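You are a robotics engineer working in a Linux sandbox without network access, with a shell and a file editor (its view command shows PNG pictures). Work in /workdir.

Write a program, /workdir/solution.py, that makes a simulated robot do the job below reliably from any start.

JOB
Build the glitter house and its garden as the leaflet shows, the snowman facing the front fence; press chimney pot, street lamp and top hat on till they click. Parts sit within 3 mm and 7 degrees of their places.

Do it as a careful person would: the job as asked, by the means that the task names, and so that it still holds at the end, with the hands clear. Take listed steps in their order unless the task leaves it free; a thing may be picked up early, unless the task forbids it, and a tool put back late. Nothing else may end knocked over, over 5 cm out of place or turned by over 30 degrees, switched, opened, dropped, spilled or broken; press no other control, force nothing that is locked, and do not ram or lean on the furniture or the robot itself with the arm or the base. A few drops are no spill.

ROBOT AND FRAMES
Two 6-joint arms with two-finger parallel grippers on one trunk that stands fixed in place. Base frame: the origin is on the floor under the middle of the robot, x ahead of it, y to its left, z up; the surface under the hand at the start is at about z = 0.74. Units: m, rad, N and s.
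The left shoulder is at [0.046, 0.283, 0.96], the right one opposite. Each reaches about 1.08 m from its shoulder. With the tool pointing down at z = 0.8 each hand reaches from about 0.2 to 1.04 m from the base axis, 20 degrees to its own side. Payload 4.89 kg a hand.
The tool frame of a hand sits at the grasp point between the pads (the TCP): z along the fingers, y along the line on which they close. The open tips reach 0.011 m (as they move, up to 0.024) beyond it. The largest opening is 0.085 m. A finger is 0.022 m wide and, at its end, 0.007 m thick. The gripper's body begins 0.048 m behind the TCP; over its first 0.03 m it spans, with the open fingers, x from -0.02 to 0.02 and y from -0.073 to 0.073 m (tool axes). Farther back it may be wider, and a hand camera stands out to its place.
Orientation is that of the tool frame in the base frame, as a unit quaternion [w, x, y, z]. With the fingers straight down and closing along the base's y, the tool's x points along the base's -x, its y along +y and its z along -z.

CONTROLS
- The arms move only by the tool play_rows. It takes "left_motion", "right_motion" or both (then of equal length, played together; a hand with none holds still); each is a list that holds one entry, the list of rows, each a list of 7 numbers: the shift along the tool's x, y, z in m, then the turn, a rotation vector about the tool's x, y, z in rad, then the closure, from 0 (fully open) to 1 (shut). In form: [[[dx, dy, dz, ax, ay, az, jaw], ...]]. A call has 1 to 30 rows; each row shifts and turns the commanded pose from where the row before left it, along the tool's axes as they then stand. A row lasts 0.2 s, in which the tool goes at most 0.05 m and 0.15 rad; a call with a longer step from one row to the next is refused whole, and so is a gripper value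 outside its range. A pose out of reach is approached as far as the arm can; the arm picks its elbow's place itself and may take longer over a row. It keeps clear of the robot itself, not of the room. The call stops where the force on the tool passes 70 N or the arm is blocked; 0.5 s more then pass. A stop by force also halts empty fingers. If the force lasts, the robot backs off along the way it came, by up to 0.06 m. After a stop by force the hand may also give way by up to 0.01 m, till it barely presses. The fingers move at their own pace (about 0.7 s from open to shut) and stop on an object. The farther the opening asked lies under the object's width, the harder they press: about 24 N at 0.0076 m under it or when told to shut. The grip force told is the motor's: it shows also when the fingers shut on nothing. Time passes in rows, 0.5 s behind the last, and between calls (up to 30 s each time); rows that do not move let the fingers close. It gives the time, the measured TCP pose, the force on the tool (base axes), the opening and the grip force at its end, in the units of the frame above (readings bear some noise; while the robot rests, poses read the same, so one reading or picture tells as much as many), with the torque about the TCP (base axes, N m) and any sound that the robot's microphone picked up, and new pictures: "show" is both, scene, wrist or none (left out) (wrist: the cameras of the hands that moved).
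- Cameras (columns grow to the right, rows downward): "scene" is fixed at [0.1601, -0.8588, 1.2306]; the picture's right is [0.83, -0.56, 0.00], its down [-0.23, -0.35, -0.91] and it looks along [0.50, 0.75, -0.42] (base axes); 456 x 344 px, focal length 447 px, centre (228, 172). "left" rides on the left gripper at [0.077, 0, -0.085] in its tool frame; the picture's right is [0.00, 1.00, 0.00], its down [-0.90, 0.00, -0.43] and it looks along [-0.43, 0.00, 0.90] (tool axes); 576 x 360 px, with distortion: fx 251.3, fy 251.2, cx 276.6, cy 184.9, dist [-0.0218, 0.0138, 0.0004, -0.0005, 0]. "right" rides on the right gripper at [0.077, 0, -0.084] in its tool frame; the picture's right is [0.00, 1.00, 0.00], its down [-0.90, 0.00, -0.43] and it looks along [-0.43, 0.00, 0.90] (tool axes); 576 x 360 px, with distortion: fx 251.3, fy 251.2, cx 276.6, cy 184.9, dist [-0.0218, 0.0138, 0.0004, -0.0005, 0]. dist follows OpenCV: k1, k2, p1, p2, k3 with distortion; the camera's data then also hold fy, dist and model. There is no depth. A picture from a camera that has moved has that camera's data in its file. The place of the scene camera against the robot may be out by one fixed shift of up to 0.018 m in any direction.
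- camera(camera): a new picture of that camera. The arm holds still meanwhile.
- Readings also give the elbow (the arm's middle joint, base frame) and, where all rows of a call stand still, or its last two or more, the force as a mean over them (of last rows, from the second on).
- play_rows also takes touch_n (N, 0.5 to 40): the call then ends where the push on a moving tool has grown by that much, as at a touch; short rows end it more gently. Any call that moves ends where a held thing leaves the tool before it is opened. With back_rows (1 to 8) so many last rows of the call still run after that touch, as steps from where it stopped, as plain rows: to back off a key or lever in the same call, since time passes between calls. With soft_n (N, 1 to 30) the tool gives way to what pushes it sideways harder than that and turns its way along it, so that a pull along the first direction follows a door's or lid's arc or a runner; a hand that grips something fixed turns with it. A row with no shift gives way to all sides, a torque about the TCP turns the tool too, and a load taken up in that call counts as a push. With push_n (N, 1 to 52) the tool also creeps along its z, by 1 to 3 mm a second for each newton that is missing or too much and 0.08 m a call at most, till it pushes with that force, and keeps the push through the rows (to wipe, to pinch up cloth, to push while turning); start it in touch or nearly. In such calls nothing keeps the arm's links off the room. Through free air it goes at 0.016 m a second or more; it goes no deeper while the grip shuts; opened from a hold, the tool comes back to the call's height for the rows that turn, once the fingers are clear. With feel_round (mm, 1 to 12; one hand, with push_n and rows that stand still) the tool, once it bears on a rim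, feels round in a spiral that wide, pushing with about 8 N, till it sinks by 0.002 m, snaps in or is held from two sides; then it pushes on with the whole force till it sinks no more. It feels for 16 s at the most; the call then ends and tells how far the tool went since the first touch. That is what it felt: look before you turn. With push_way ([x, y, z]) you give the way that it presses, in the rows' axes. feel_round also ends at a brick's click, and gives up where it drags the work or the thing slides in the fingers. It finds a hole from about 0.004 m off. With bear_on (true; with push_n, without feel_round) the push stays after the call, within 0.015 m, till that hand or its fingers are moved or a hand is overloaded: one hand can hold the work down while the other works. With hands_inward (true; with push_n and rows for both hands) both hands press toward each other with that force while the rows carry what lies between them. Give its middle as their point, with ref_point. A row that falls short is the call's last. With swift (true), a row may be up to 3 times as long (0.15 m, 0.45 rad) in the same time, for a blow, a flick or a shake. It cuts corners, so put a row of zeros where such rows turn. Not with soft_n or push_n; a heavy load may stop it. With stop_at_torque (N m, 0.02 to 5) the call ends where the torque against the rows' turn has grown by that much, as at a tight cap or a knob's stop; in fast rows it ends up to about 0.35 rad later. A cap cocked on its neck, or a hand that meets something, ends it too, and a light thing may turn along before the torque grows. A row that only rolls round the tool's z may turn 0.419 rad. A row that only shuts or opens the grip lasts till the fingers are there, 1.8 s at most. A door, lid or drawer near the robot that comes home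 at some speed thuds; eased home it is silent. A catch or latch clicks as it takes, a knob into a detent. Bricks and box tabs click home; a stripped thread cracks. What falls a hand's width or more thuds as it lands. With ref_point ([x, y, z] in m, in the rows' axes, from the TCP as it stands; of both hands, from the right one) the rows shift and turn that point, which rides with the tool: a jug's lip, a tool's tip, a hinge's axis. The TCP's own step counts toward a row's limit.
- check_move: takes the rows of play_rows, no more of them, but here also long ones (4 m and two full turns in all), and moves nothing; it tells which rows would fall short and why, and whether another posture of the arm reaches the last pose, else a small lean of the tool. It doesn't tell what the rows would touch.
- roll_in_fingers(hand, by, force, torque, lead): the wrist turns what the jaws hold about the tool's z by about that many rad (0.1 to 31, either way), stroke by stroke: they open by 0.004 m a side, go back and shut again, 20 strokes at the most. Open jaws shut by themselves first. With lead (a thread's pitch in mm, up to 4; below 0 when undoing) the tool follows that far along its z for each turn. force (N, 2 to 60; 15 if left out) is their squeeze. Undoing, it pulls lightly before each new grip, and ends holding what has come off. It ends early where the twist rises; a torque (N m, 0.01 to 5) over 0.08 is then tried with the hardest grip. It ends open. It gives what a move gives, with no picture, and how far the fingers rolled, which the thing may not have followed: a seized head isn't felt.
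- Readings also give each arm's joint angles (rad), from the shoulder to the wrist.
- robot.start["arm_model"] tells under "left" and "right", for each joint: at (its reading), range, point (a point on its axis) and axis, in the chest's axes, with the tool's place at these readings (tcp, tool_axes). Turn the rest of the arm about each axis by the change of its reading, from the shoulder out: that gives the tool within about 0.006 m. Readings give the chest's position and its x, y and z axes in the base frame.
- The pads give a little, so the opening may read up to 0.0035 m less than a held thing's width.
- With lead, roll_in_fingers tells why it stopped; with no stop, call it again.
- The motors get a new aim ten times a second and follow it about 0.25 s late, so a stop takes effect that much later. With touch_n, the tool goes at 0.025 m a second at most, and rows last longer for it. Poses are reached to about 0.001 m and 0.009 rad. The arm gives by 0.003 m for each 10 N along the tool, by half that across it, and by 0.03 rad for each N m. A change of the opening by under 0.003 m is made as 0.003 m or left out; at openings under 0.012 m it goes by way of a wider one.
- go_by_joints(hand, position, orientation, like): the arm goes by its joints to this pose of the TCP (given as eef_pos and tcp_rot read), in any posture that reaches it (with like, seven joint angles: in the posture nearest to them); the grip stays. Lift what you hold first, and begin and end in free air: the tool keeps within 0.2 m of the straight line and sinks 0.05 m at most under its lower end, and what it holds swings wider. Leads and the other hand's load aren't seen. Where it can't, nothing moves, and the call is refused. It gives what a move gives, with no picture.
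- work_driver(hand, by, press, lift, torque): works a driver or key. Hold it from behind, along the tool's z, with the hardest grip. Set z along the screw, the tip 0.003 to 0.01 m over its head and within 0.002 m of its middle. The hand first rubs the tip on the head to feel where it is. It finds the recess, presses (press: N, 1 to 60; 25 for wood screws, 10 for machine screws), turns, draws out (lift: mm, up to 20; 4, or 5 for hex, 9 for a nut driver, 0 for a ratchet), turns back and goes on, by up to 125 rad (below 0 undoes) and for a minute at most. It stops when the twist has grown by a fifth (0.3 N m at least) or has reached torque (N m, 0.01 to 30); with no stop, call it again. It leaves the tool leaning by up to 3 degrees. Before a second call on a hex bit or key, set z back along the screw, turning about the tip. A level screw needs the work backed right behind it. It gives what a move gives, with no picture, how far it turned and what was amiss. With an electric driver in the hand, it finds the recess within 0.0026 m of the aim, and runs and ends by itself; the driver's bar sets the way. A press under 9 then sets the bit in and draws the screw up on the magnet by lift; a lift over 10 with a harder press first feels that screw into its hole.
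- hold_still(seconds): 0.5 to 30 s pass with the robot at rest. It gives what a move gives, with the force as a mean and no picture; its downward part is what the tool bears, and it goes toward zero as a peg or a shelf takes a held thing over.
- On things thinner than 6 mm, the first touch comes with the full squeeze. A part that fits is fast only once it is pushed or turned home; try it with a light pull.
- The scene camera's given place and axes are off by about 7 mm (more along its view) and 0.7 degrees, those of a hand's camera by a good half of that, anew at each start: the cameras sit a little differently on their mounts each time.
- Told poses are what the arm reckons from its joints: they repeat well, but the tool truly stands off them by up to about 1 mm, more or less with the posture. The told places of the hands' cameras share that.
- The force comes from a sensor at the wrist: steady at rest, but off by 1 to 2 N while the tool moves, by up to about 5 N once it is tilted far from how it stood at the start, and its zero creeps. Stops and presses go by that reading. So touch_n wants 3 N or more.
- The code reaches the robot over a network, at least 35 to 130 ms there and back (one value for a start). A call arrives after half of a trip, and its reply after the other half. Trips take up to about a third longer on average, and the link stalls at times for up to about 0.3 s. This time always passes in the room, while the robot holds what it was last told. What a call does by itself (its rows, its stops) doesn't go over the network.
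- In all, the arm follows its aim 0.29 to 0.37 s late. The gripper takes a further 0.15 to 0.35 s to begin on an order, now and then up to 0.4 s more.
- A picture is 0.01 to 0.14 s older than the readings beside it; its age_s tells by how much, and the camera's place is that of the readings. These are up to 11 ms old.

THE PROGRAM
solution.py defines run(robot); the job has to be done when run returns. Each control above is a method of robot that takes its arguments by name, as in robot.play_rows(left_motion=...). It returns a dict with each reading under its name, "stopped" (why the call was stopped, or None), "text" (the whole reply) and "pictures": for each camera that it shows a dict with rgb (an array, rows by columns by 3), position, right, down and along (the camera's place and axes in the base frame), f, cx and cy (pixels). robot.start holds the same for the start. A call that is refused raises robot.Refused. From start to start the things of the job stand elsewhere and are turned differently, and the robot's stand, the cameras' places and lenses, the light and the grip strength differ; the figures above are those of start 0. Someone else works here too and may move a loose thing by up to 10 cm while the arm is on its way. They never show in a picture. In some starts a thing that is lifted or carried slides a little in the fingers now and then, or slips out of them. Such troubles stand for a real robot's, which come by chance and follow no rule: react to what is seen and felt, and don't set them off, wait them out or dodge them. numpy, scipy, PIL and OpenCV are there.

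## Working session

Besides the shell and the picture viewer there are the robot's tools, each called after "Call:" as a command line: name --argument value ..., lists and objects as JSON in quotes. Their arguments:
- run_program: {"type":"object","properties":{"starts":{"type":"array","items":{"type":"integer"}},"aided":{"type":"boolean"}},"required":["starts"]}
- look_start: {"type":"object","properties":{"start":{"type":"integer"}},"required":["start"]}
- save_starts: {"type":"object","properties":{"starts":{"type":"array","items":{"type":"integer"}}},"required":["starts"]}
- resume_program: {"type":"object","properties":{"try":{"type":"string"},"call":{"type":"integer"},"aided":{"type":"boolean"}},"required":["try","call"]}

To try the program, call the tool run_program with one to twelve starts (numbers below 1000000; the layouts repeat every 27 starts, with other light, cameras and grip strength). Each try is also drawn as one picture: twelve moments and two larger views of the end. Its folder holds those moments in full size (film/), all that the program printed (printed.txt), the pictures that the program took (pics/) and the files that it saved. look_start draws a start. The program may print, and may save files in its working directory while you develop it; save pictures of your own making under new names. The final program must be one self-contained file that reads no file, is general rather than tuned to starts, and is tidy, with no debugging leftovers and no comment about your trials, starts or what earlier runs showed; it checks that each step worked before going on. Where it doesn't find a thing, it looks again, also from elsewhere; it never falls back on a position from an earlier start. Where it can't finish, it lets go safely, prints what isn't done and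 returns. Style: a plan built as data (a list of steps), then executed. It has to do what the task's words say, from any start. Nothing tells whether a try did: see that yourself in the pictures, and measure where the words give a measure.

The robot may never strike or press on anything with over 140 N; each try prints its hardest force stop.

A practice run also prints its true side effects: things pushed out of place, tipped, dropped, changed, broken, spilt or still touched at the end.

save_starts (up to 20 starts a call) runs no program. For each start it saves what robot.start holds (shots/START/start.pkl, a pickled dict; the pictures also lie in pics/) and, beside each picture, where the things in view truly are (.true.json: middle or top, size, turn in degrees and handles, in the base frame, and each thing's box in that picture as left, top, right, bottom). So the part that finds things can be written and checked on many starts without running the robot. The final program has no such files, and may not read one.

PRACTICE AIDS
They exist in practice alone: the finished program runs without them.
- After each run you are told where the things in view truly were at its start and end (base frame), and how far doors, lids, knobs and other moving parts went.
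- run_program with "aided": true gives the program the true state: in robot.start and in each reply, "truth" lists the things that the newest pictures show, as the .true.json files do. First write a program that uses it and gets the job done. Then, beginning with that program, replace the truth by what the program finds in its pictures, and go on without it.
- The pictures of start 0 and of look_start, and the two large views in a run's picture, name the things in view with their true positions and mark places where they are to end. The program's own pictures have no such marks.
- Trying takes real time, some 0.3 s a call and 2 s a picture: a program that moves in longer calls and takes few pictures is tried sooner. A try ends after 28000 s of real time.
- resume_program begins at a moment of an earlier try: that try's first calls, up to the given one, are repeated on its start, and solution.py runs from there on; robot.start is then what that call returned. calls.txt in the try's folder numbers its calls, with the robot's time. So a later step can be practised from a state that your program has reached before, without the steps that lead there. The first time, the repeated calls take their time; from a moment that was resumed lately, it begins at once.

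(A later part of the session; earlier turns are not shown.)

```bash
cd /workdir; awk '/== STEP roof/{f=1} f' runs/047_start3019/log.txt | grep -v "cal share" | cut -c1-170 | head -90
```

```text
[353 778 1179] == STEP roof
[360 801 1199] close v90 roof 0.73 [  47.6 -231.4  -13. ] t0 y180 -
[362 801 1202] move 0.4 take 0.1 lean 0 open 40 leave 0.2 lean 0 open 38 to [40.  30.  40.8] t0 y0
[368 814 1212] picked gap 22.0 f 26
[372 822 1222] SLIP roof [ 40.   30.1 207.4] t180 y-90 
[374 825 1224]   MOVEFAIL [-1.4  0.2  0.2] 0.464344743601096 [-0.1 -0.6 -0.9] [ 40.   30.1 207.4] t180 y-90
[374 825 1224] PRINT roof: the part left the right hand
[382 839 1239] search v94 roof 0.29 [ 11.9 -51.5  21.8] t60 y-1
[398 889 1286] close v101 roof NONE
[398 889 1288] search v94 roof 0.29 [ 11.9 -51.5  21.8] t60 y-1
[413 933 1328] close v107 roof NONE
[413 933 1330] search v94 roof 0.29 [ 11.9 -51.5  21.8] t60 y-1
[428 974 1370] close v113 roof 0.33 [ 40.7 -99.2  31.1] t51 y69 -
[437 998 1391] search v115 roof 0.07 None
[444 1016 1407] search v119 roof 0.41 [-17.   -2.   44.9] t61 y5
[449 1029 1421] close v122 roof NONE
[449 1029 1422] search v119 roof 0.35 [  4.1 -25.9  31.8] t82 y-37
[454 1045 1437] close v124 roof NONE
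[454 1045 1438] search v119 roof 0.14 None
[463 1072 1463] search v126 roof 0.29 [ 61.3 -50.6  14.8] t6 y144
[468 1089 1480] close v130 roof NONE
[468 1089 1488] search v126 roof 0.10 None
[483 1134 1527] close v136 roof NONE
[483 1134 1527] PRINT roof: it is not where it was last seen
[494 1162 1551] search v139 roof 0.25 [ 16.4 -47.   27.2] t61 y21
[504 1191 1581] close v145 roof NONE
[504 1191 1585] search v139 roof 0.25 [ 16.4 -47.   27.2] t61 y21
[510 1215 1608] close v147 roof NONE
[510 1215 1610] search v139 roof 0.20 [ 27.3 -64.2  47.7] t64 y-89
[520 1249 1644] close v151 roof NONE
[526 1261 1656] search v153 roof 0.22 [ 27.9 -75.4  45.9] t64 y-102
[531 1277 1671] close v156 roof NONE
[531 1277 1673] search v153 roof 0.09 None
[537 1292 1689] search v158 roof 0.00 None
[541 1305 1701] search v161 roof 0.33 [-11.1 -27.8  54.6] t74 y15
[546 1319 1715] close v163 roof NONE
[546 1319 1716] search v161 roof 0.28 [ -2.1 -13.7  46.7] t98 y46
[556 1349 1744] close v167 roof NONE
[556 1349 1745] search v161 roof 0.28 [ -2.1 -13.7  46.7] t98 y46
[561 1363 1758] close v169 roof NONE
[561 1363 1758] PRINT roof: it is not where it was last seen
[577 1396 1788] search v176 roof 0.30 [ 11.  -54.6  22.9] t56 y-4
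[587 1422 1811] close v181 roof 0.31 [ 43.1 -86.3  46.2] t59 y141 -
[587 1422 1814] search v176 roof 0.30 [ 11.  -54.6  22.9] t56 y-4
[592 1436 1826] close v183 roof NONE
[592 1436 1828] search v176 roof 0.23 [ 39.4 -75.1  29.2] t90 y138
[597 1450 1840] close v185 roof NONE
[606 1472 1858] search v187 roof 0.21 [ 36.3 -63.7  31.2] t84 y170
[611 1485 1871] close v191 roof NONE
[611 1485 1874] search v187 roof 0.09 None
[617 1498 1889] search v193 roof 0.38 [-15.5  -0.4  44.7] t64 y-5
[622 1512 1902] close v196 roof NONE
[622 1512 1904] search v193 roof 0.34 [ -9.1 -30.5  55.8] t92 y113
[627 1527 1917] close v198 roof NONE
[627 1527 1918] search v193 roof 0.27 [ 14.6 -22.8  61.7] t103 y29
[632 1540 1932] close v200 roof NONE
[640 1559 1950] search v202 roof 0.07 None
[656 1608 1992] close v210 roof NONE
[656 1608 1992] PRINT roof: it is not where it was last seen
[666 1631 2017] search v213 roof 0.21 [  8.8 -48.1  36.5] t90 y-82
[671 1644 2033] close v217 roof NONE
[671 1644 2040] search v213 roof 0.19 [ 37.9 -59.7  36. ] t90 y-114
[676 1659 2055] close v219 roof NONE
[676 1659 2058] search v213 roof 0.08 None
[683 1680 2077] search v221 roof 0.24 [ 26.2 -60.2  46.8] t90 y-51
[694 1716 2115] close v226 roof NONE
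[694 1716 2122] search v221 roof 0.07 None
[700 1730 2137] search v228 roof 0.29 [ 46.7 -62.7  25.9] t34 y171
[705 1745 2150] close v231 roof NONE
[705 1745 2153] search v228 roof 0.13 None
[711 1762 2172] search v233 roof 0.09 None
[711 1762 2172] PRINT roof: it is not where it was last seen
[711 1762 2172] FAILED roof hopeless
[711 1762 2172] SKIPPED chimney pot
[711 1762 2172] == STEP tall tree
[718 1784 2193] close v237 tall tree 0.82 [ -33.1 -438.1  -13. ] t0 y-3 -
[720 1784 2199] move 1.0 take 0.1 lean 0 open 55 leave 0.1 lean 0 open 53 to [ 64. -50.  -9.] t0 y-60
[727 1802 2215] picked gap 36.8 f 27
[730 1808 2228]   stopped stopped in row 1 (right hand): the force on the tool passed its limit at 72 N (the readings are from after the stop); the commanded pose is now 
[731 1810 2232]   MOVEFAIL [ 4.5 -4.2 14.9] 1.0381746186429182 [-0.2 -4.1  5.6] [ 64.2 -50.3  71.6] t180 y120
[737 1817 2245] SLIP tall tree [  46.9 -136.5   87.2] t179 y126 
[739 1820 2247]   MOVEFAIL [ 57.9 219.2   9.3] 15.503656654181126 [-0.6  0.2 -0.8] [ -32.9 -438.3   72.1] t180 y147
[739 1820 2247] PRINT tall tree: the part left the right hand
[741 1824 2250] SWAP tall tree left
[751 1845 2273] search v241 tall tree 0.04 None
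[760 1869 2294] search v245 tall tree 0.03 None
[767 1885 2314] search v249 tall tree 0.39 [ 108.6 -137.7   27.3] t117 y142
[775 1906 2338] close v254 tall tree 0.43 [ 143.7 -147.2   25.1] t116 y2 -
[775 1906 2342] search v249 tall tree 0.18 [ 153.7 -165.6   -6.9] t67 y-161
[779 1918 2353] close v256 tall tree NONE
```

```bash
cd /workdir/dev; cat vv.py; ./py vv.py ../runs/047_start3019 94 96 101 113 119 121
```

```text
# vv.py RUNDIR n n n ... : whole views, small
from lib import *
ims=[]
for n in sys.argv[2:]:
    v=rv(sys.argv[1],int(n)); im=cv2.cvtColor((v.rgb*255).astype(np.uint8),cv2.COLOR_RGB2BGR); cv2.putText(im,n,(4,16),0,0.6,(255,0,0),2); ims.append(im)
while len(ims)%3: ims.append(ims[0]*0)
cv2.imwrite('/workdir/v/a.png',np.vstack([np.hstack(ims[i:i+3]) for i in range(0,len(ims),3)]))
```

```bash
cd /workdir; cat src/35_parts.py src/38_find.py src/40_relief.py
```

```text
# ---------------------------------------------------------------------------- seeing the parts

# Ranges of hue (degrees), saturation and brightness (1 is the plate's), and how telling each is.
COLOURS = {
    "green": ((70, 140), (0.3, 1), (0.08, 0.7), 1),
    "purple": ((250, 335), (0.22, 1), (0.08, 0.7), 1),
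    "red": ((-14, 9), (0.33, 1), (0.2, 2), 1),
    "crimson": ((-14, 10), (0.72, 1), (0.15, 0.8), 1),
    "clay": ((12, 24), (0.6, 1), (0.22, 2), 1),
    "umber": ((-10, 11), (0.75, 1), (0, 0.4), 0.7),
    "blue": ((200, 265), (0.2, 1), (0.12, 0.8), 1.5),
    "yellow": ((40, 60), (0.62, 1), (0.45, 2), 1.5),
    "amber": ((33, 44), (0.64, 1), (0.5, 2), 2),
    "pink": ((-28, 4), (0.17, 0.58), (0.45, 2), 1),
    "mint": ((95, 175), (0.15, 0.6), (0.35, 2), 1),
    "black": ((0, 360), (0, 0.42), (0, 0.33), 1),
    "white": ((0, 360), (0, 0.2), (0.6, 2), 0.5),
    "pale": ((0, 360), (0, 0.24), (0.3, 2), 1),
    "ivory": ((28, 58), (0.055, 0.2), (0.6, 2), 0.7),
    "cream": ((25, 58), (0.055, 0.33), (0.45, 2), 0.15),
    "wood": ((26, 35), (0.42, 0.72), (0.35, 2), 0.2),
}
GLARE = 0.975


def ramp(value, low, high, soft):
    """1 from low to high, and falling to 0 outside: within soft, and well before the value does."""
    return np.clip(1 + np.minimum((value - low) / min(soft, low / 2 + 1e-6), (high - value) / soft), 0, 1)


def tints(view):
    """Hue, saturation and brightness. Overexposed, warm colours come out too yellow and too pale,
    which is made up for."""
    balanced = view.soft / view.camera.white.astype(np.float32)
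    hue, saturation, value = cv2.split(cv2.cvtColor(balanced, cv2.COLOR_RGB2HSV))
    burnt = (view.soft[..., 0] > GLARE) & (hue > 42) & (hue < 66)
    hue[burnt] = 42
    saturation = np.maximum(saturation, burnt * np.minimum(3 * saturation - 0.2, 0.4))
    return hue, saturation * value / np.maximum(value, 0.18), value


def coloured(view, colour):
    """How much each pixel looks like the colour, from 0 to 1."""
    if "hsv" not in view.cache:
        view.cache["hsv"] = tints(view)
    if colour not in view.cache:
        hue, saturation, value = view.cache["hsv"]
        (first, last), saturations, values, _ = COLOURS[colour]
        off = abs((hue - (first + last) / 2 + 180) % 360 - 180)
        view.cache[colour] = (ramp(off, 0, (last - first) / 2, 3 + (last - first) / 10)
                              * ramp(saturation, *saturations, 0.1) * ramp(value, *values, 0.1))
    return view.cache[colour]


def strokes(image, faint):
    """The edges in an image as two maps: the cosine and sine of their doubled directions.
    Edges much stronger than faint ones all count alike."""
    x, y = (np.atleast_3d(cv2.Scharr(image, -1, *way, scale=1 / 32)) for way in ((1, 0), (0, 1)))
    xx, yy, xy = (cv2.GaussianBlur(product.mean(2), (0, 0), 0.6) for product in (x * x, y * y, x * y))
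    return np.array([xx - yy, 2 * xy]) / (xx + yy + faint ** 2)


def lattice(low, high, step):
    xs, ys = (np.arange(a, b + step, step) for a, b in zip(low, high))
    return np.stack(np.meshgrid(xs, ys), -1)


class Sight:
    """A view together with how far one can see in it before a known body is in the way."""

    def __init__(self, view, bodies):
        self.view, self.eye, self.known = view, view.eye, {}
        pixels = lattice((0, 0), view.size - 2, 2)
        if "rays" not in view.cache:
            view.cache["rays"] = view.rays(pixels.reshape(-1, 2)).reshape(*pixels.shape[:2], 3)
        self.rays = view.cache["rays"]
        hand = Body([*fingers(whole_mm(view.gap)), HOUSING[0][0]], view.tool)
        depth = np.where(np.isfinite(self.depths([hand])), 0, np.minimum(self.depths(bodies), 9))
        self.depth = cv2.erode(depth.astype(np.float32), np.ones((3, 3), np.uint8))
        self.unclaimed = 1 - self.covered([body for body in bodies if body.pieces[0].colour])

    def covered(self, bodies):
        """1 where the picture shows any of the bodies."""
        return cv2.resize(np.float32(np.isfinite(self.depths(bodies))), tuple(self.view.size))

    def depths(self, bodies):
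        nearest = np.full(self.rays.shape[:2], np.inf)
        for body in bodies:
            for piece in body.pieces:
                corners = carry(body.frame, piece.corners)
                ahead = (corners - self.eye[:3, 3]) @ self.eye[:3, 2] > 0.01
                window = np.s_[:, :]
                if ahead.all():
                    pixels = self.view.project(corners) / 2
                    low, high = (np.maximum(edge, 0).astype(int)
                                 for edge in (pixels.min(0) - 3, pixels.max(0) + 4))
                    window = np.s_[low[1]:high[1], low[0]:high[0]]
                rays = self.rays[window]
                if ahead.any() and rays.size:
                    found = first_hits([piece], body.frame, self.eye[:3, 3], rays.reshape(-1, 3))[1]
                    nearest[window] = np.minimum(nearest[window], found.reshape(rays.shape[:2]))
        return nearest

    def slotless(self):
        """1 in the picture, apart from where it shows an empty slot."""
        dark = self.view.soft.max(2) < 0.35 * self.view.camera.white.max()
        return 1 - cv2.dilate(np.float32(dark & (self.covered(MOUTHS) > 0)), np.ones((7, 7), np.uint8))

    def coloured(self, colour):
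        """How much each pixel tells of the colour, given what is known to lie behind: the ink pad
        is as red as any part, and before bare wood anything pale may be the tea light."""
        if colour not in self.known:
            seen = coloured(self.view, colour)
            if colour == "red":
                seen = seen * (1 - cv2.dilate(self.covered([INK_PAD]), None, iterations=2))
            if colour in ("ivory", "cream"):
                wood = self.covered([WOOD]) * (1 - self.covered([PLATE])) * self.unclaimed
                seen = np.maximum(seen, coloured(self.view, "pale") * cv2.erode(wood, None, iterations=2))
            self.known[colour] = seen
        return self.known[colour]

    def telltale(self, colour):
        """What gives a part of this key colour away. A pale one shows only by its many edges."""
        seen = self.coloured(colour) * (1 - self.covered([LEAFLET]))
        if colour == "pale":
            seen = np.hypot(*strokes(self.view.rgb, 0.03)) * cv2.dilate(seen, None) * self.slotless
        if colour in ("pale", "ivory"):
            seen = seen * (self.covered(FURNITURE) == 0)
        return seen * cv2.erode(self.unclaimed, None)

    def distance(self, points):
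        return (points - self.eye[:3, 3]) @ self.eye[:3, 2]

    def free(self, pixels, distance):
        """Whether something at this distance would show at these pixels."""
        cells = np.clip(np.round(pixels / 2), 0, np.array(self.depth.shape[::-1]) - 1).astype(int)
        return self.view.shows(pixels) & (self.depth[cells[..., 1], cells[..., 0]] > distance - 4 * MM)

    def colours(self, kind, frame, pixels):
        """The part's colour at each pixel, or an empty string, and the part's distance there."""
        rays = self.view.rays(pixels.reshape(-1, 2))
        index, depth = first_hits(SHAPES[kind], frame, self.eye[:3, 3], rays)
        names = np.array([piece.colour for piece in SHAPES[kind]] + [""])
        return names[index].reshape(pixels.shape[:-1]), depth.reshape(pixels.shape[:-1])


class Template:
    """A part as one picture would show it, to be compared with that picture at many shifts."""

    def __init__(self, sight, kind, frame, shifts):
        view, middle = sight.view, middle_of(kind, frame)
        corners, distance = view.project(carry(frame, CORNERS[kind])), sight.distance(middle)
        low, high, scale = corners.min(0), corners.max(0), view.focal[0] / distance
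        step = math.sqrt(np.prod(high - low)) / (24 if len(shifts) > 1 else 48)
        step = max(1.0, 1.2 * MM * scale if kind == "fence" else step)
        moves = (view.project(middle + shifts) - view.project(middle)) / step
        reach = math.ceil(abs(moves).max()) + 1
        self.sight, self.frame, self.cell, self.moves = sight, frame, step / scale, moves + reach
        self.pixels = lattice(low - (reach + 5) * step, high + (reach + 5) * step, step)
        self.inner = self.pixels[reach:-reach, reach:-reach]
        self.names, self.depth = sight.colours(kind, frame, self.inner)
        self.body = np.float32(self.names != "")
        distance -= 20 * MM
        if len(shifts) == 1:
            distance = np.pad(np.where(self.body, self.depth, distance), reach, "edge")
        self.free = np.float32(sight.free(self.pixels, distance))
        self.share = self.summed(self.free, self.body) / (self.body.sum() + 1e-6)

    def seen(self, image):
        return self.sight.view.sample(image, self.pixels)

    def summed(self, image, mask):
        """The sum of what shows of the image under the mask, for each shift."""
        sums = cv2.matchTemplate(image * self.free, mask, cv2.TM_CCORR)
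        return self.sight.view.sample(sums, self.moves[None])[0]

    def colour_match(self, colour):
        """How well one of the part's colours matches, and how much that counts. A faint tint is not
        missed where the picture is too bright to show it."""
        own, seen = np.float32(self.names == colour), self.seen(self.sight.coloured(colour))
        around = cv2.dilate(own, None, iterations=5 if colour == "black" else 2)
        around = np.maximum(around, self.body) - own
        glare = colour == "ivory" and self.seen(self.sight.view.soft[..., 1]) > GLARE
        told = np.maximum(self.summed(np.where(glare, seen, 1), own), 0) + 0.005
        union = told + np.maximum(self.summed(seen, around), 0) + 0.005
        weight = COLOURS[colour][3] * np.sqrt(union) * self.cell
        if np.any(glare):
            weight *= told / (np.maximum(self.summed(self.free, own), 0) + 0.005)
        return self.summed(seen, own) / union, weight

    def edge_match(self):
        """How well the edges of a pale flat part match, and how much of its face shows."""
        sight, view = self.sight, self.sight.view
        rays = view.rays(self.inner.reshape(-1, 2)).reshape(*self.body.shape, 3)
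        hits = sight.eye[:3, 3] + rays * np.minimum(self.depth, 9)[..., None]
        face = self.body * (abs(carry(inverse(self.frame), hits)[..., 0]) > 2.45 * MM)
        drawn = strokes(cv2.GaussianBlur(self.body + face, (0, 0), 0.6), 0.25)
        found = strokes(self.seen(view.soft), 0.015) * self.seen(sight.slotless)
        fit = sum(map(self.summed, found, drawn)) / (self.summed(self.free, np.hypot(*drawn)) + 1)
        area = np.maximum(self.summed(self.free, face), 0)
        paleness = self.summed(self.seen(coloured(view, "pale")), face) / (area + 1)
        return 2 * fit * np.minimum(1, 1.3 * paleness), area * self.cell ** 2


def likeness(sights, kind, frame, shifts=np.zeros((1, 3)), only=None):
    """How well the pictures match the part, and what share of it shows, for each shift."""
    middle, nothing = middle_of(kind, frame), np.zeros(len(shifts))
    templates = [Template(sight, kind, frame, shifts) for sight in sights
                 if sight.distance(middle) > 0.06 and sight.view.shows(sight.view.project(middle), -20)]
    if kind == "fence" and not only:
        doubt, matches = (20 * MM) ** 2, [one.edge_match() for one in templates]
    else:
        colours = [only] if only else {piece.colour for piece in SHAPES[kind]}
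        doubt, matches = 1e-9, [one.colour_match(colour) for one in templates for colour in colours]
    weight = sum((weight for _, weight in matches), nothing)
    score = sum((fit * weight for fit, weight in matches), nothing)
    share = np.mean([one.share for one in templates] or [nothing], 0)
    return score / (weight + doubt), share * weight / (weight + doubt)


def outline(sight, kind, frame):
    """Visible points where the part's colours end: in its own frame, with normals and colours."""
    view, found = sight.view, []
    for piece in SHAPES[kind]:
        corners = view.project(carry(frame, piece.corners))
        ring = cv2.convexHull(corners.astype(np.float32), returnPoints=False)[:, 0]
        ring = np.r_[ring, ring[0]]
        sides = np.diff(corners[ring], axis=0)
        ends = np.r_[0, np.cumsum(np.linalg.norm(sides, axis=1))]
        at = np.linspace(0, ends[-1], int(np.clip(ends[-1] / 2.5, 8, 120)), endpoint=False) + 0.01
        points = np.stack([np.interp(at, ends, values) for values in piece.corners[ring].T], 1)
        along = unit(sides[np.minimum(np.searchsorted(ends, at), len(sides)) - 1])
        found.append((points, np.c_[along[:, 1], -along[:, 0]], np.full(len(at), piece.colour)))
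    points, normals, names = map(np.concatenate, zip(*found))
    places = carry(frame, points)
    pixels = view.project(places)
    astride = np.stack([pixels - 0.3 * normals, pixels + 1.2 * normals])
    (inside, outside), (depth, _) = sight.colours(kind, frame, astride)
    good = ((inside == names) & (outside != names) & sight.free(pixels, sight.distance(places))
            & (depth > sight.distance(places) - 8 * MM) & view.shows(pixels, 4))
    return points[good], normals[good], names[good]


def edges(sight, kind, frame, reach):
    """Looks for the part's outline: its points, their pixels, normals and weights."""
    view = sight.view
    points, normals, names = outline(sight, kind, frame)
    pixels = view.project(carry(frame, points))
    if not len(points):
        return points, pixels, normals, np.zeros(0)
    steps = np.arange(-reach - 2, reach + 2.01, 0.5)
    lines = pixels[:, None] + normals[:, None] * steps[:, None]
    values = view.sample(view.soft, lines, smooth=True)
    slope = np.linalg.norm(values[:, 5:-3] - values[:, 3:-5], axis=2)
    own = np.zeros(lines.shape[:2])
    for colour in np.unique(names):
        own[names == colour] = view.sample(sight.coloured(colour), lines[names == colour])
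    drop = (own[:, :-8] + own[:, 2:-6] - own[:, 6:-2] - own[:, 8:]) / 2
    peaks = slope >= cv2.dilate(slope, np.ones((1, 3), np.uint8))
    nearness = 1 / (1 + (steps[4:-4] / reach) ** 2)
    merit = peaks * nearness * np.minimum(slope, 0.15) * (0.2 + np.maximum(drop, -0.2))
    best = merit.argmax(1)
    offset, _, inner = peak_offsets(slope, steps[4:-4], best)
    weights = np.clip(merit[np.arange(len(best)), best] / 0.05 - 0.05, 0, 1) * inner
    return points, pixels + normals * offset[:, None], normals, weights


def refine(sights, kind, frame, spread, axes=np.eye(3), reaches=(6, 4, 3, 2, 2)):
    """Fits the part's outline to the pictures, starting from a pose that is trusted as far as
    the spread says (three shifts and three turns, in the given axes).

    Returns the pose and the share of the outline that was found.
    """
    middle = carry(frame, MIDDLES[kind])

    def moved(state):
        change = state * spread
        return shifted(spun_about(frame, middle, axes @ change[3:]), axes @ change[:3])

    def misses(state):
        at = moved(state)
        return np.concatenate([
            np.sum((sight.view.project(carry(at, points), sight.eye) - pixels) * normals, 1)
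            for sight, (points, pixels, normals, _) in zip(sights, found)])

    state = np.zeros(6)
    for reach in reaches:
        found = [edges(sight, kind, moved(state), reach) for sight in sights]
        weights = np.array([weight for seen in found for weight in seen[3]])
        if len(weights) < 8:
            return frame, 0.0
        miss = misses(state)
        rates = np.stack([misses(state + 0.01 * way) - miss for way in np.eye(6)], 1) / 0.01
        change = np.zeros(6)
        for scale in np.linspace(reach / 2, max(reach / 5, 0.5), 6):
            trust = weights / (1 + ((miss + rates @ change) / scale) ** 2) / (2 + scale) ** 2
            change = -np.linalg.solve(rates.T * trust @ rates + np.eye(6), rates.T * trust @ miss + state)
        state += change
    return moved(state), float(np.mean((abs(misses(state)) < 1) * np.minimum(weights * 3, 1)))


# ---------------------------------------------------------------------------- finding the parts

Found = namedtuple("Found", "score frame")
NOTHING = Found(0.0, None)
FREE_FIT = np.r_[np.full(3, 6 * MM), np.full(3, 15 * DEG)]
LEVEL_FIT = np.array([4 * MM, 4 * MM, MM, 0.05 * DEG, 0.05 * DEG, 10 * DEG])
SLOT_FIT = np.r_[MM, 1.5 * MM, 0.05 * MM, np.full(3, 0.05 * DEG)]
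HELD_FIT = np.array([1.5 * MM, 0.3 * MM, 3 * MM, 0.3 * DEG, 2 * DEG, 0.3 * DEG])
LEVELS = np.array([TABLE, BOARD, -9, RACK, 0]) * MM

# Degrees by which a part may lean on something, and by which a flat one may be rocked in its plane.
LEANS, ROCKS = (32, 62, 120, 148, 180), (18, 40, 90)


def best_of(found):
    return max(found, key=lambda one: one.score, default=NOTHING)


def blobs(image, blur):
    """How much the image peaks at each pixel, at this blur. Lines and edges count for little."""
    soft = cv2.GaussianBlur(image, (0, 0), blur)
    xx, yy, xy = (cv2.Sobel(soft, -1, *way, scale=blur ** 2 / 4) for way in ((2, 0), (0, 2), (1, 1)))
    return np.maximum(-(xx + yy) / 2 - 0.7 * np.hypot((xx - yy) / 2, xy), 0)


def colour_spots(sights, kind, xs, ys, count):
    """Places in a stretch of the kit frame at which the pictures agree on the part's key colour."""
    key, radius = KINDS[kind].key, KINDS[kind].radius * MM
    cell = max(3 * MM, radius / 4)
    heights = np.arange(TABLE * MM + min(radius / 2, 6 * MM), 0.055, 2 * cell)
    places = np.stack([flat_grid(pose(), np.arange(*xs, cell), np.arange(*ys, cell), z)
                       for z in heights])
    flat = places.reshape(-1, places.shape[2], 3)
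    votes, seen = np.zeros((2, *flat.shape[:2]))
    for sight in sights:
        view = sight.view
        blur = 0.7 * radius * view.focal[0] / np.linalg.norm(flat.mean((0, 1)) - sight.eye[:3, 3])
        pixels = view.project(flat, sight.eye)
        free = sight.free(pixels, sight.distance(flat) + 4 * MM)
        free &= view.sample(sight.unclaimed, pixels) > 0.5
        votes += free * view.sample(np.sqrt(blobs(sight.telltale(key), blur)), pixels)
        seen += free
    votes = (votes / np.maximum(seen + 0.5, 2.5)).reshape(places.shape[:3])
    spots, least = [], max(0.05, 0.45 * votes.max())
    while len(spots) < count and votes.max() > least:
        spots.append(places[np.unravel_index(votes.argmax(), votes.shape)])
        votes[np.linalg.norm(places[..., :2] - spots[-1][:2], axis=-1) < 8 * MM + 1.5 * radius] = 0
    return spots


def key_centre(kind):
    return UP * np.mean([piece.corners[:, 2].mean() for piece in SHAPES[kind]
                         if piece.colour == KINDS[kind].key])


def resting_poses(kind, spot):
    """The ways in which the part may rest or lean with its key colour over the spot."""
    tilts, turns, centre = KINDS[kind].tilts, KINDS[kind].turns, key_centre(kind)
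    on_plate = np.all((spot[:2] > PLATE.low[:2]) & (spot[:2] < PLATE.high[:2]))
    leans = [lean for lean in LEANS if lean < max(tilts) or kind in PANELS]
    attitudes = [pitched(tilt * DEG) for tilt in (*tilts, *leans)]
    attitudes += [turn([rock * DEG, 0, 0]) for rock in ROCKS if kind in PANELS]
    for attitude in attitudes:
        span = 360 if abs(attitude[2, 2]) < 0.999 else 360 // turns if turns else 1
        for yaw in range(0, span, 12 if kind == "fence" else 20):
            axes = yawed(yaw * DEG) @ attitude
            frame = pose(spot - axes @ centre, axes)
            yield raised(frame, (0 if on_plate else BOARD * MM) - lowest(kind, frame))


def judged(sights, kind, frame, found_share):
    score, share = likeness(sights, kind, frame)
    return Found(float(score[0] * min(1, share[0] / 0.4) * (0.4 + 0.6 * found_share)), frame)


def climbed(sights, kind, frame):
    """The best match near a pose, reached by trying ever smaller turns and shifts."""
    cube = np.array(list(itertools.product(range(-2, 3), repeat=3)))
    best = Found(-1, frame)
    for size, axis, sign in itertools.product((8, 5, 3, 2), np.eye(3), (1, -1)):
        shifts = cube * size / 5 * MM
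        tried = best.frame @ spun_about(pose(), MIDDLES[kind], axis * sign * size * DEG)
        scores = likeness(sights, kind, tried, shifts)[0]
        best = best_of([best, Found(scores.max(), shifted(tried, shifts[scores.argmax()]))])
    return best.frame


def settled(sights, kind, frame):
    """Fits the part freely and then, where that explains the pictures as well, as resting level."""
    if kind == "fence":
        frame = climbed(sights, kind, frame)
    wide = {"roof": (12, 9, 6, 4, 3), "fence": ()}.get(kind, (6, 4, 3))
    frame, share = refine(sights, kind, frame, FREE_FIT, reaches=(*wide, 2, 2))
    free = judged(sights, kind, frame, share)
    tilt = min(np.array(KINDS[kind].tilts) * DEG, key=lambda t: abs(t - tilt_of(frame)))
    lean = unit(np.cross(UP, frame[:3, 2])) * (tilt - tilt_of(frame))
    level = spun_about(frame, middle_of(kind, frame), lean)
    drop = min(LEVELS - lowest(kind, level), key=abs)
    if abs(drop) > 3 * MM or np.linalg.norm(lean) * MIDDLES[kind][2] > 2.5 * MM:
        return free
    level, level_share = refine(sights, kind, raised(level, drop), LEVEL_FIT, reaches=(3, 2, 2))
    return judged(sights, kind, level, level_share) if level_share > share - 0.08 else free


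def faced(sights, snowman):
    """The snowman spun about its own axis till its nose lies where the pictures show it, and then
    finely till its buttons and eyes do."""
    spun = [snowman @ pose(axes=yawed(angle * DEG)) for angle in range(0, 360, 8)]
    nose = best_of(Found(likeness(sights, "snowman", frame, only="clay")[0][0], frame)
                   for frame in spun)
    score, rough = settled(sights, "snowman", nose.frame)
    angles = np.arange(-12, 12.1, 0.5)
    spun = [rough @ pose(axes=yawed(angle * DEG)) for angle in angles]
    places, outward = carry_all(spun, COALS), unit(COALS * [1, 1, 0]) @ rough[:3, :3].T
    dark = -0.02 * (angles / 12) ** 2
    for sight in sights:
        pixels = sight.view.project(places)
        light = sight.view.sample(sight.view.soft, pixels, smooth=True).mean(2)
        facing = np.sum(unit(sight.eye[:3, 3] - places.mean(0)) * outward, 1)
        shown = sight.free(pixels, sight.distance(places)).all(0) * np.maximum(facing - 0.15, 0)
        dark += (1 - light / (light.max(0) + 0.01)) @ shown
    return Found(score, spun[dark.argmax()])


def righted(sights, wall):
    """A side wall is nearly square, so the other ways round are tried for its tab."""
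    centre = UP * SHAPES["side wall"][1].corners[:, 2].mean()
    turned = (wall.frame @ spun_about(pose(), centre, [angle * DEG, 0, 0]) for angle in (90, 180, 270))
    rival = best_of(settled(sights, "side wall", frame) for frame in turned)
    return rival if rival.score > 1.03 * wall.score else wall


def recognise(sights, kind, spots):
    """The part's best explanations of the pictures, at least one for each promising spot."""
    reach = (7 + 0.6 * KINDS[kind].radius) * MM
    steps = np.linspace(-reach, reach, 15)
    shifts = np.array([(x, y, z * MM) for x in steps for y in steps for z in (-9, 0, 9)])
    rough = {}
    for number, spot in enumerate(spots):
        for frame in resting_poses(kind, spot):
            score, share = likeness(sights, kind, frame, shifts)
            score *= np.minimum(1, share / 0.4)
            group = number, round(tilt_of(frame), 1), round(heading(frame) / 2)
            if score.max() > rough.get(group, NOTHING).score:
                rough[group] = Found(score.max(), shifted(frame, shifts[score.argmax()]))
    ranked = sorted(rough, key=lambda group: -rough[group].score)
    leaders = {group[0]: group for group in reversed(ranked)}
    return [settled(sights, kind, rough[group].frame) for group in {*ranked[:5], *leaders.values()}
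            if rough[group].score > min(0.3, 0.6 * rough[ranked[0]].score)]


def in_slot(sights, kind, slot):
    """How well the pictures show the flat part standing in the slot, and where exactly."""
    return judged(sights, kind, *refine(sights, kind, slot, SLOT_FIT, reaches=(3, 2, 2)))


def overlaps(kind, frame, parts):
    inner = middle_of(kind, frame) + 0.6 * (carry(frame, part_skin(kind)) - middle_of(kind, frame))
    inside = [piece.distance(carry(inverse(part.frame), inner)) < 2 * MM
              for part in parts for piece in part.pieces if piece.colour != "wood"]
    return np.mean(np.any(inside or [[False]], 0)) > 0.3


def seen_in_hand(sight, kind, frame):
    """Where a held part is now, given where it was; it may have slid or turned between the pads."""
    closing, fingerway = sight.view.tool[:3, 1:3].T
    axes = np.stack([unit(np.cross(closing, UP)), closing, unit(UP - closing * closing[2])], 1)
    ways = [-UP, fingerway] if angle_between(-UP, fingerway) > 15 * DEG else [-UP]
    guesses = [frame] + [shifted(frame, way * slide * MM) for way in ways for slide in (4, 8, 12, 16)]
    guesses += [spun_about(frame, middle_of(kind, frame), closing * angle * DEG)
                for angle in (-16, -8, 8, 16)]
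    fits = [judged([sight], kind, *refine([sight], kind, guess, HELD_FIT, axes, reaches=(4, 3, 2, 2)))
            for guess in guesses]
    best = best_of(fits)
    return best if best.score > 1.15 * fits[0].score else fits[0]


# ---------------------------------------------------------------------------- room to move

MAP_CORNER, MAP_SIZE = np.array([-240, -640]), np.array([560, 1240])
MOST_ROOM = 12


def map_cells(points):
    return np.clip(np.rint(points[..., :2] / MM).astype(int) - MAP_CORNER, 0, MAP_SIZE - 1)


def painted(heights, bodies):
    """A map of heights, one cell to the millimetre, with the bodies added."""
    heights = heights.copy()
    for body, piece in ((body, piece) for body in bodies for piece in body.pieces):
        corners = carry(body.frame, piece.corners)
        (x0, y0), (x1, y1) = map_cells(corners.min(0)), map_cells(corners.max(0)) + 1
        spots = (np.mgrid[x0:x1, y0:y1].reshape(2, -1).T + MAP_CORNER) * MM
        sky = corners.mean(0) + 1000 * UP
        depth = first_hits([piece], body.frame, sky, np.c_[spots, np.zeros(len(spots))] - sky)[1]
        window = heights[x0:x1, y0:y1]
        window[:] = np.maximum(window, (sky[2] * (1 - depth)).reshape(window.shape))
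    return heights


@functools.lru_cache(None)
def bare_heights():
    return painted(np.full(MAP_SIZE, -0.5, np.float32), FIXTURES)


def afloat(kind, frame):
    """The pose, raised where it would have the part slightly sunk into the bench."""
    points = carry(frame, CORNERS[kind])
    sunk = np.max(bare_heights()[tuple(map_cells(points).T)] - points[:, 2])
    return raised(frame, sunk) if 0 < sunk < 3.5 * MM else frame


class Relief:
    """The bench as seen from above, filled up to a level, and the same grown by one millimetre
    after another."""

    def __init__(self, parts, level=-1):
        self.parts, self.heights = parts, np.maximum(painted(bare_heights(), parts), np.float32(level))
        self.layers = np.empty((MOST_ROOM, *MAP_SIZE), np.float16)
        grown = self.heights + np.float32(MM)
        for i in range(MOST_ROOM):
            kernel = cv2.getStructuringElement(cv2.MORPH_CROSS if i % 2 else cv2.MORPH_RECT, (3, 3))
            self.layers[i] = grown = cv2.dilate(grown, kernel) + np.float32(0.25 * MM)

    def depth(self, points, layer=None):
        """How far the points lie under the relief."""
        x, y = np.moveaxis(map_cells(points), -1, 0)
        return (self.heights if layer is None else self.layers[layer])[x, y] - points[..., 2]

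    def room(self, points):
        """How many whole millimetres each set of points stays clear, on any vertical way."""
        room = np.full(points.shape[:-1], MOST_ROOM)
        near = self.depth(points, -1) > 0
        x, y = map_cells(points[near]).T
        room[near] = np.sum(self.layers[:, x, y] < points[near][:, 2], 0)
        return room.min(-1)

    def bears(self, kind, frame):
        """Whether the part could be resting there: over the table, on or against something."""
        middle = middle_of(kind, frame)
        sunk = bare_heights()[tuple(map_cells(middle))] - middle[2]
        return (-0.2 < sunk < 4 * MM and lowest(kind, frame) > (TABLE - 6) * MM
                and self.depth(carry(frame, part_skin(kind)), 2).max() > -5 * MM)

    def lift(self, tools, skin):
        """By how much the tool poses have to rise for the skin to pass over everything."""
        return max(0.0, self.depth(carry_all(tools, skin), -1).max() + 10 * MM)

    def free_spots(self, count):
        """Places on the board, at the side of the loose parts, that are far from anything."""
        bare = abs(self.heights - BOARD * MM) < MM
        bare[:, map_cells(np.zeros(3))[1]:] = False
        edge, tall = (cv2.distanceTransform(mask.astype(np.uint8), cv2.DIST_L2, 5)
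                      for mask in (bare, self.heights < 3 * MM))
        openness = np.minimum(edge, 30) + np.minimum(tall, 80) * (edge > 18)
        for _ in range(count):
            x, y = np.unravel_index(openness.argmax(), openness.shape)
            if edge[x, y] > 18:
                yield np.array([*(MAP_CORNER + (x, y)), BOARD]) * MM
            cv2.circle(openness, (int(y), int(x)), 45, 0, -1)
```

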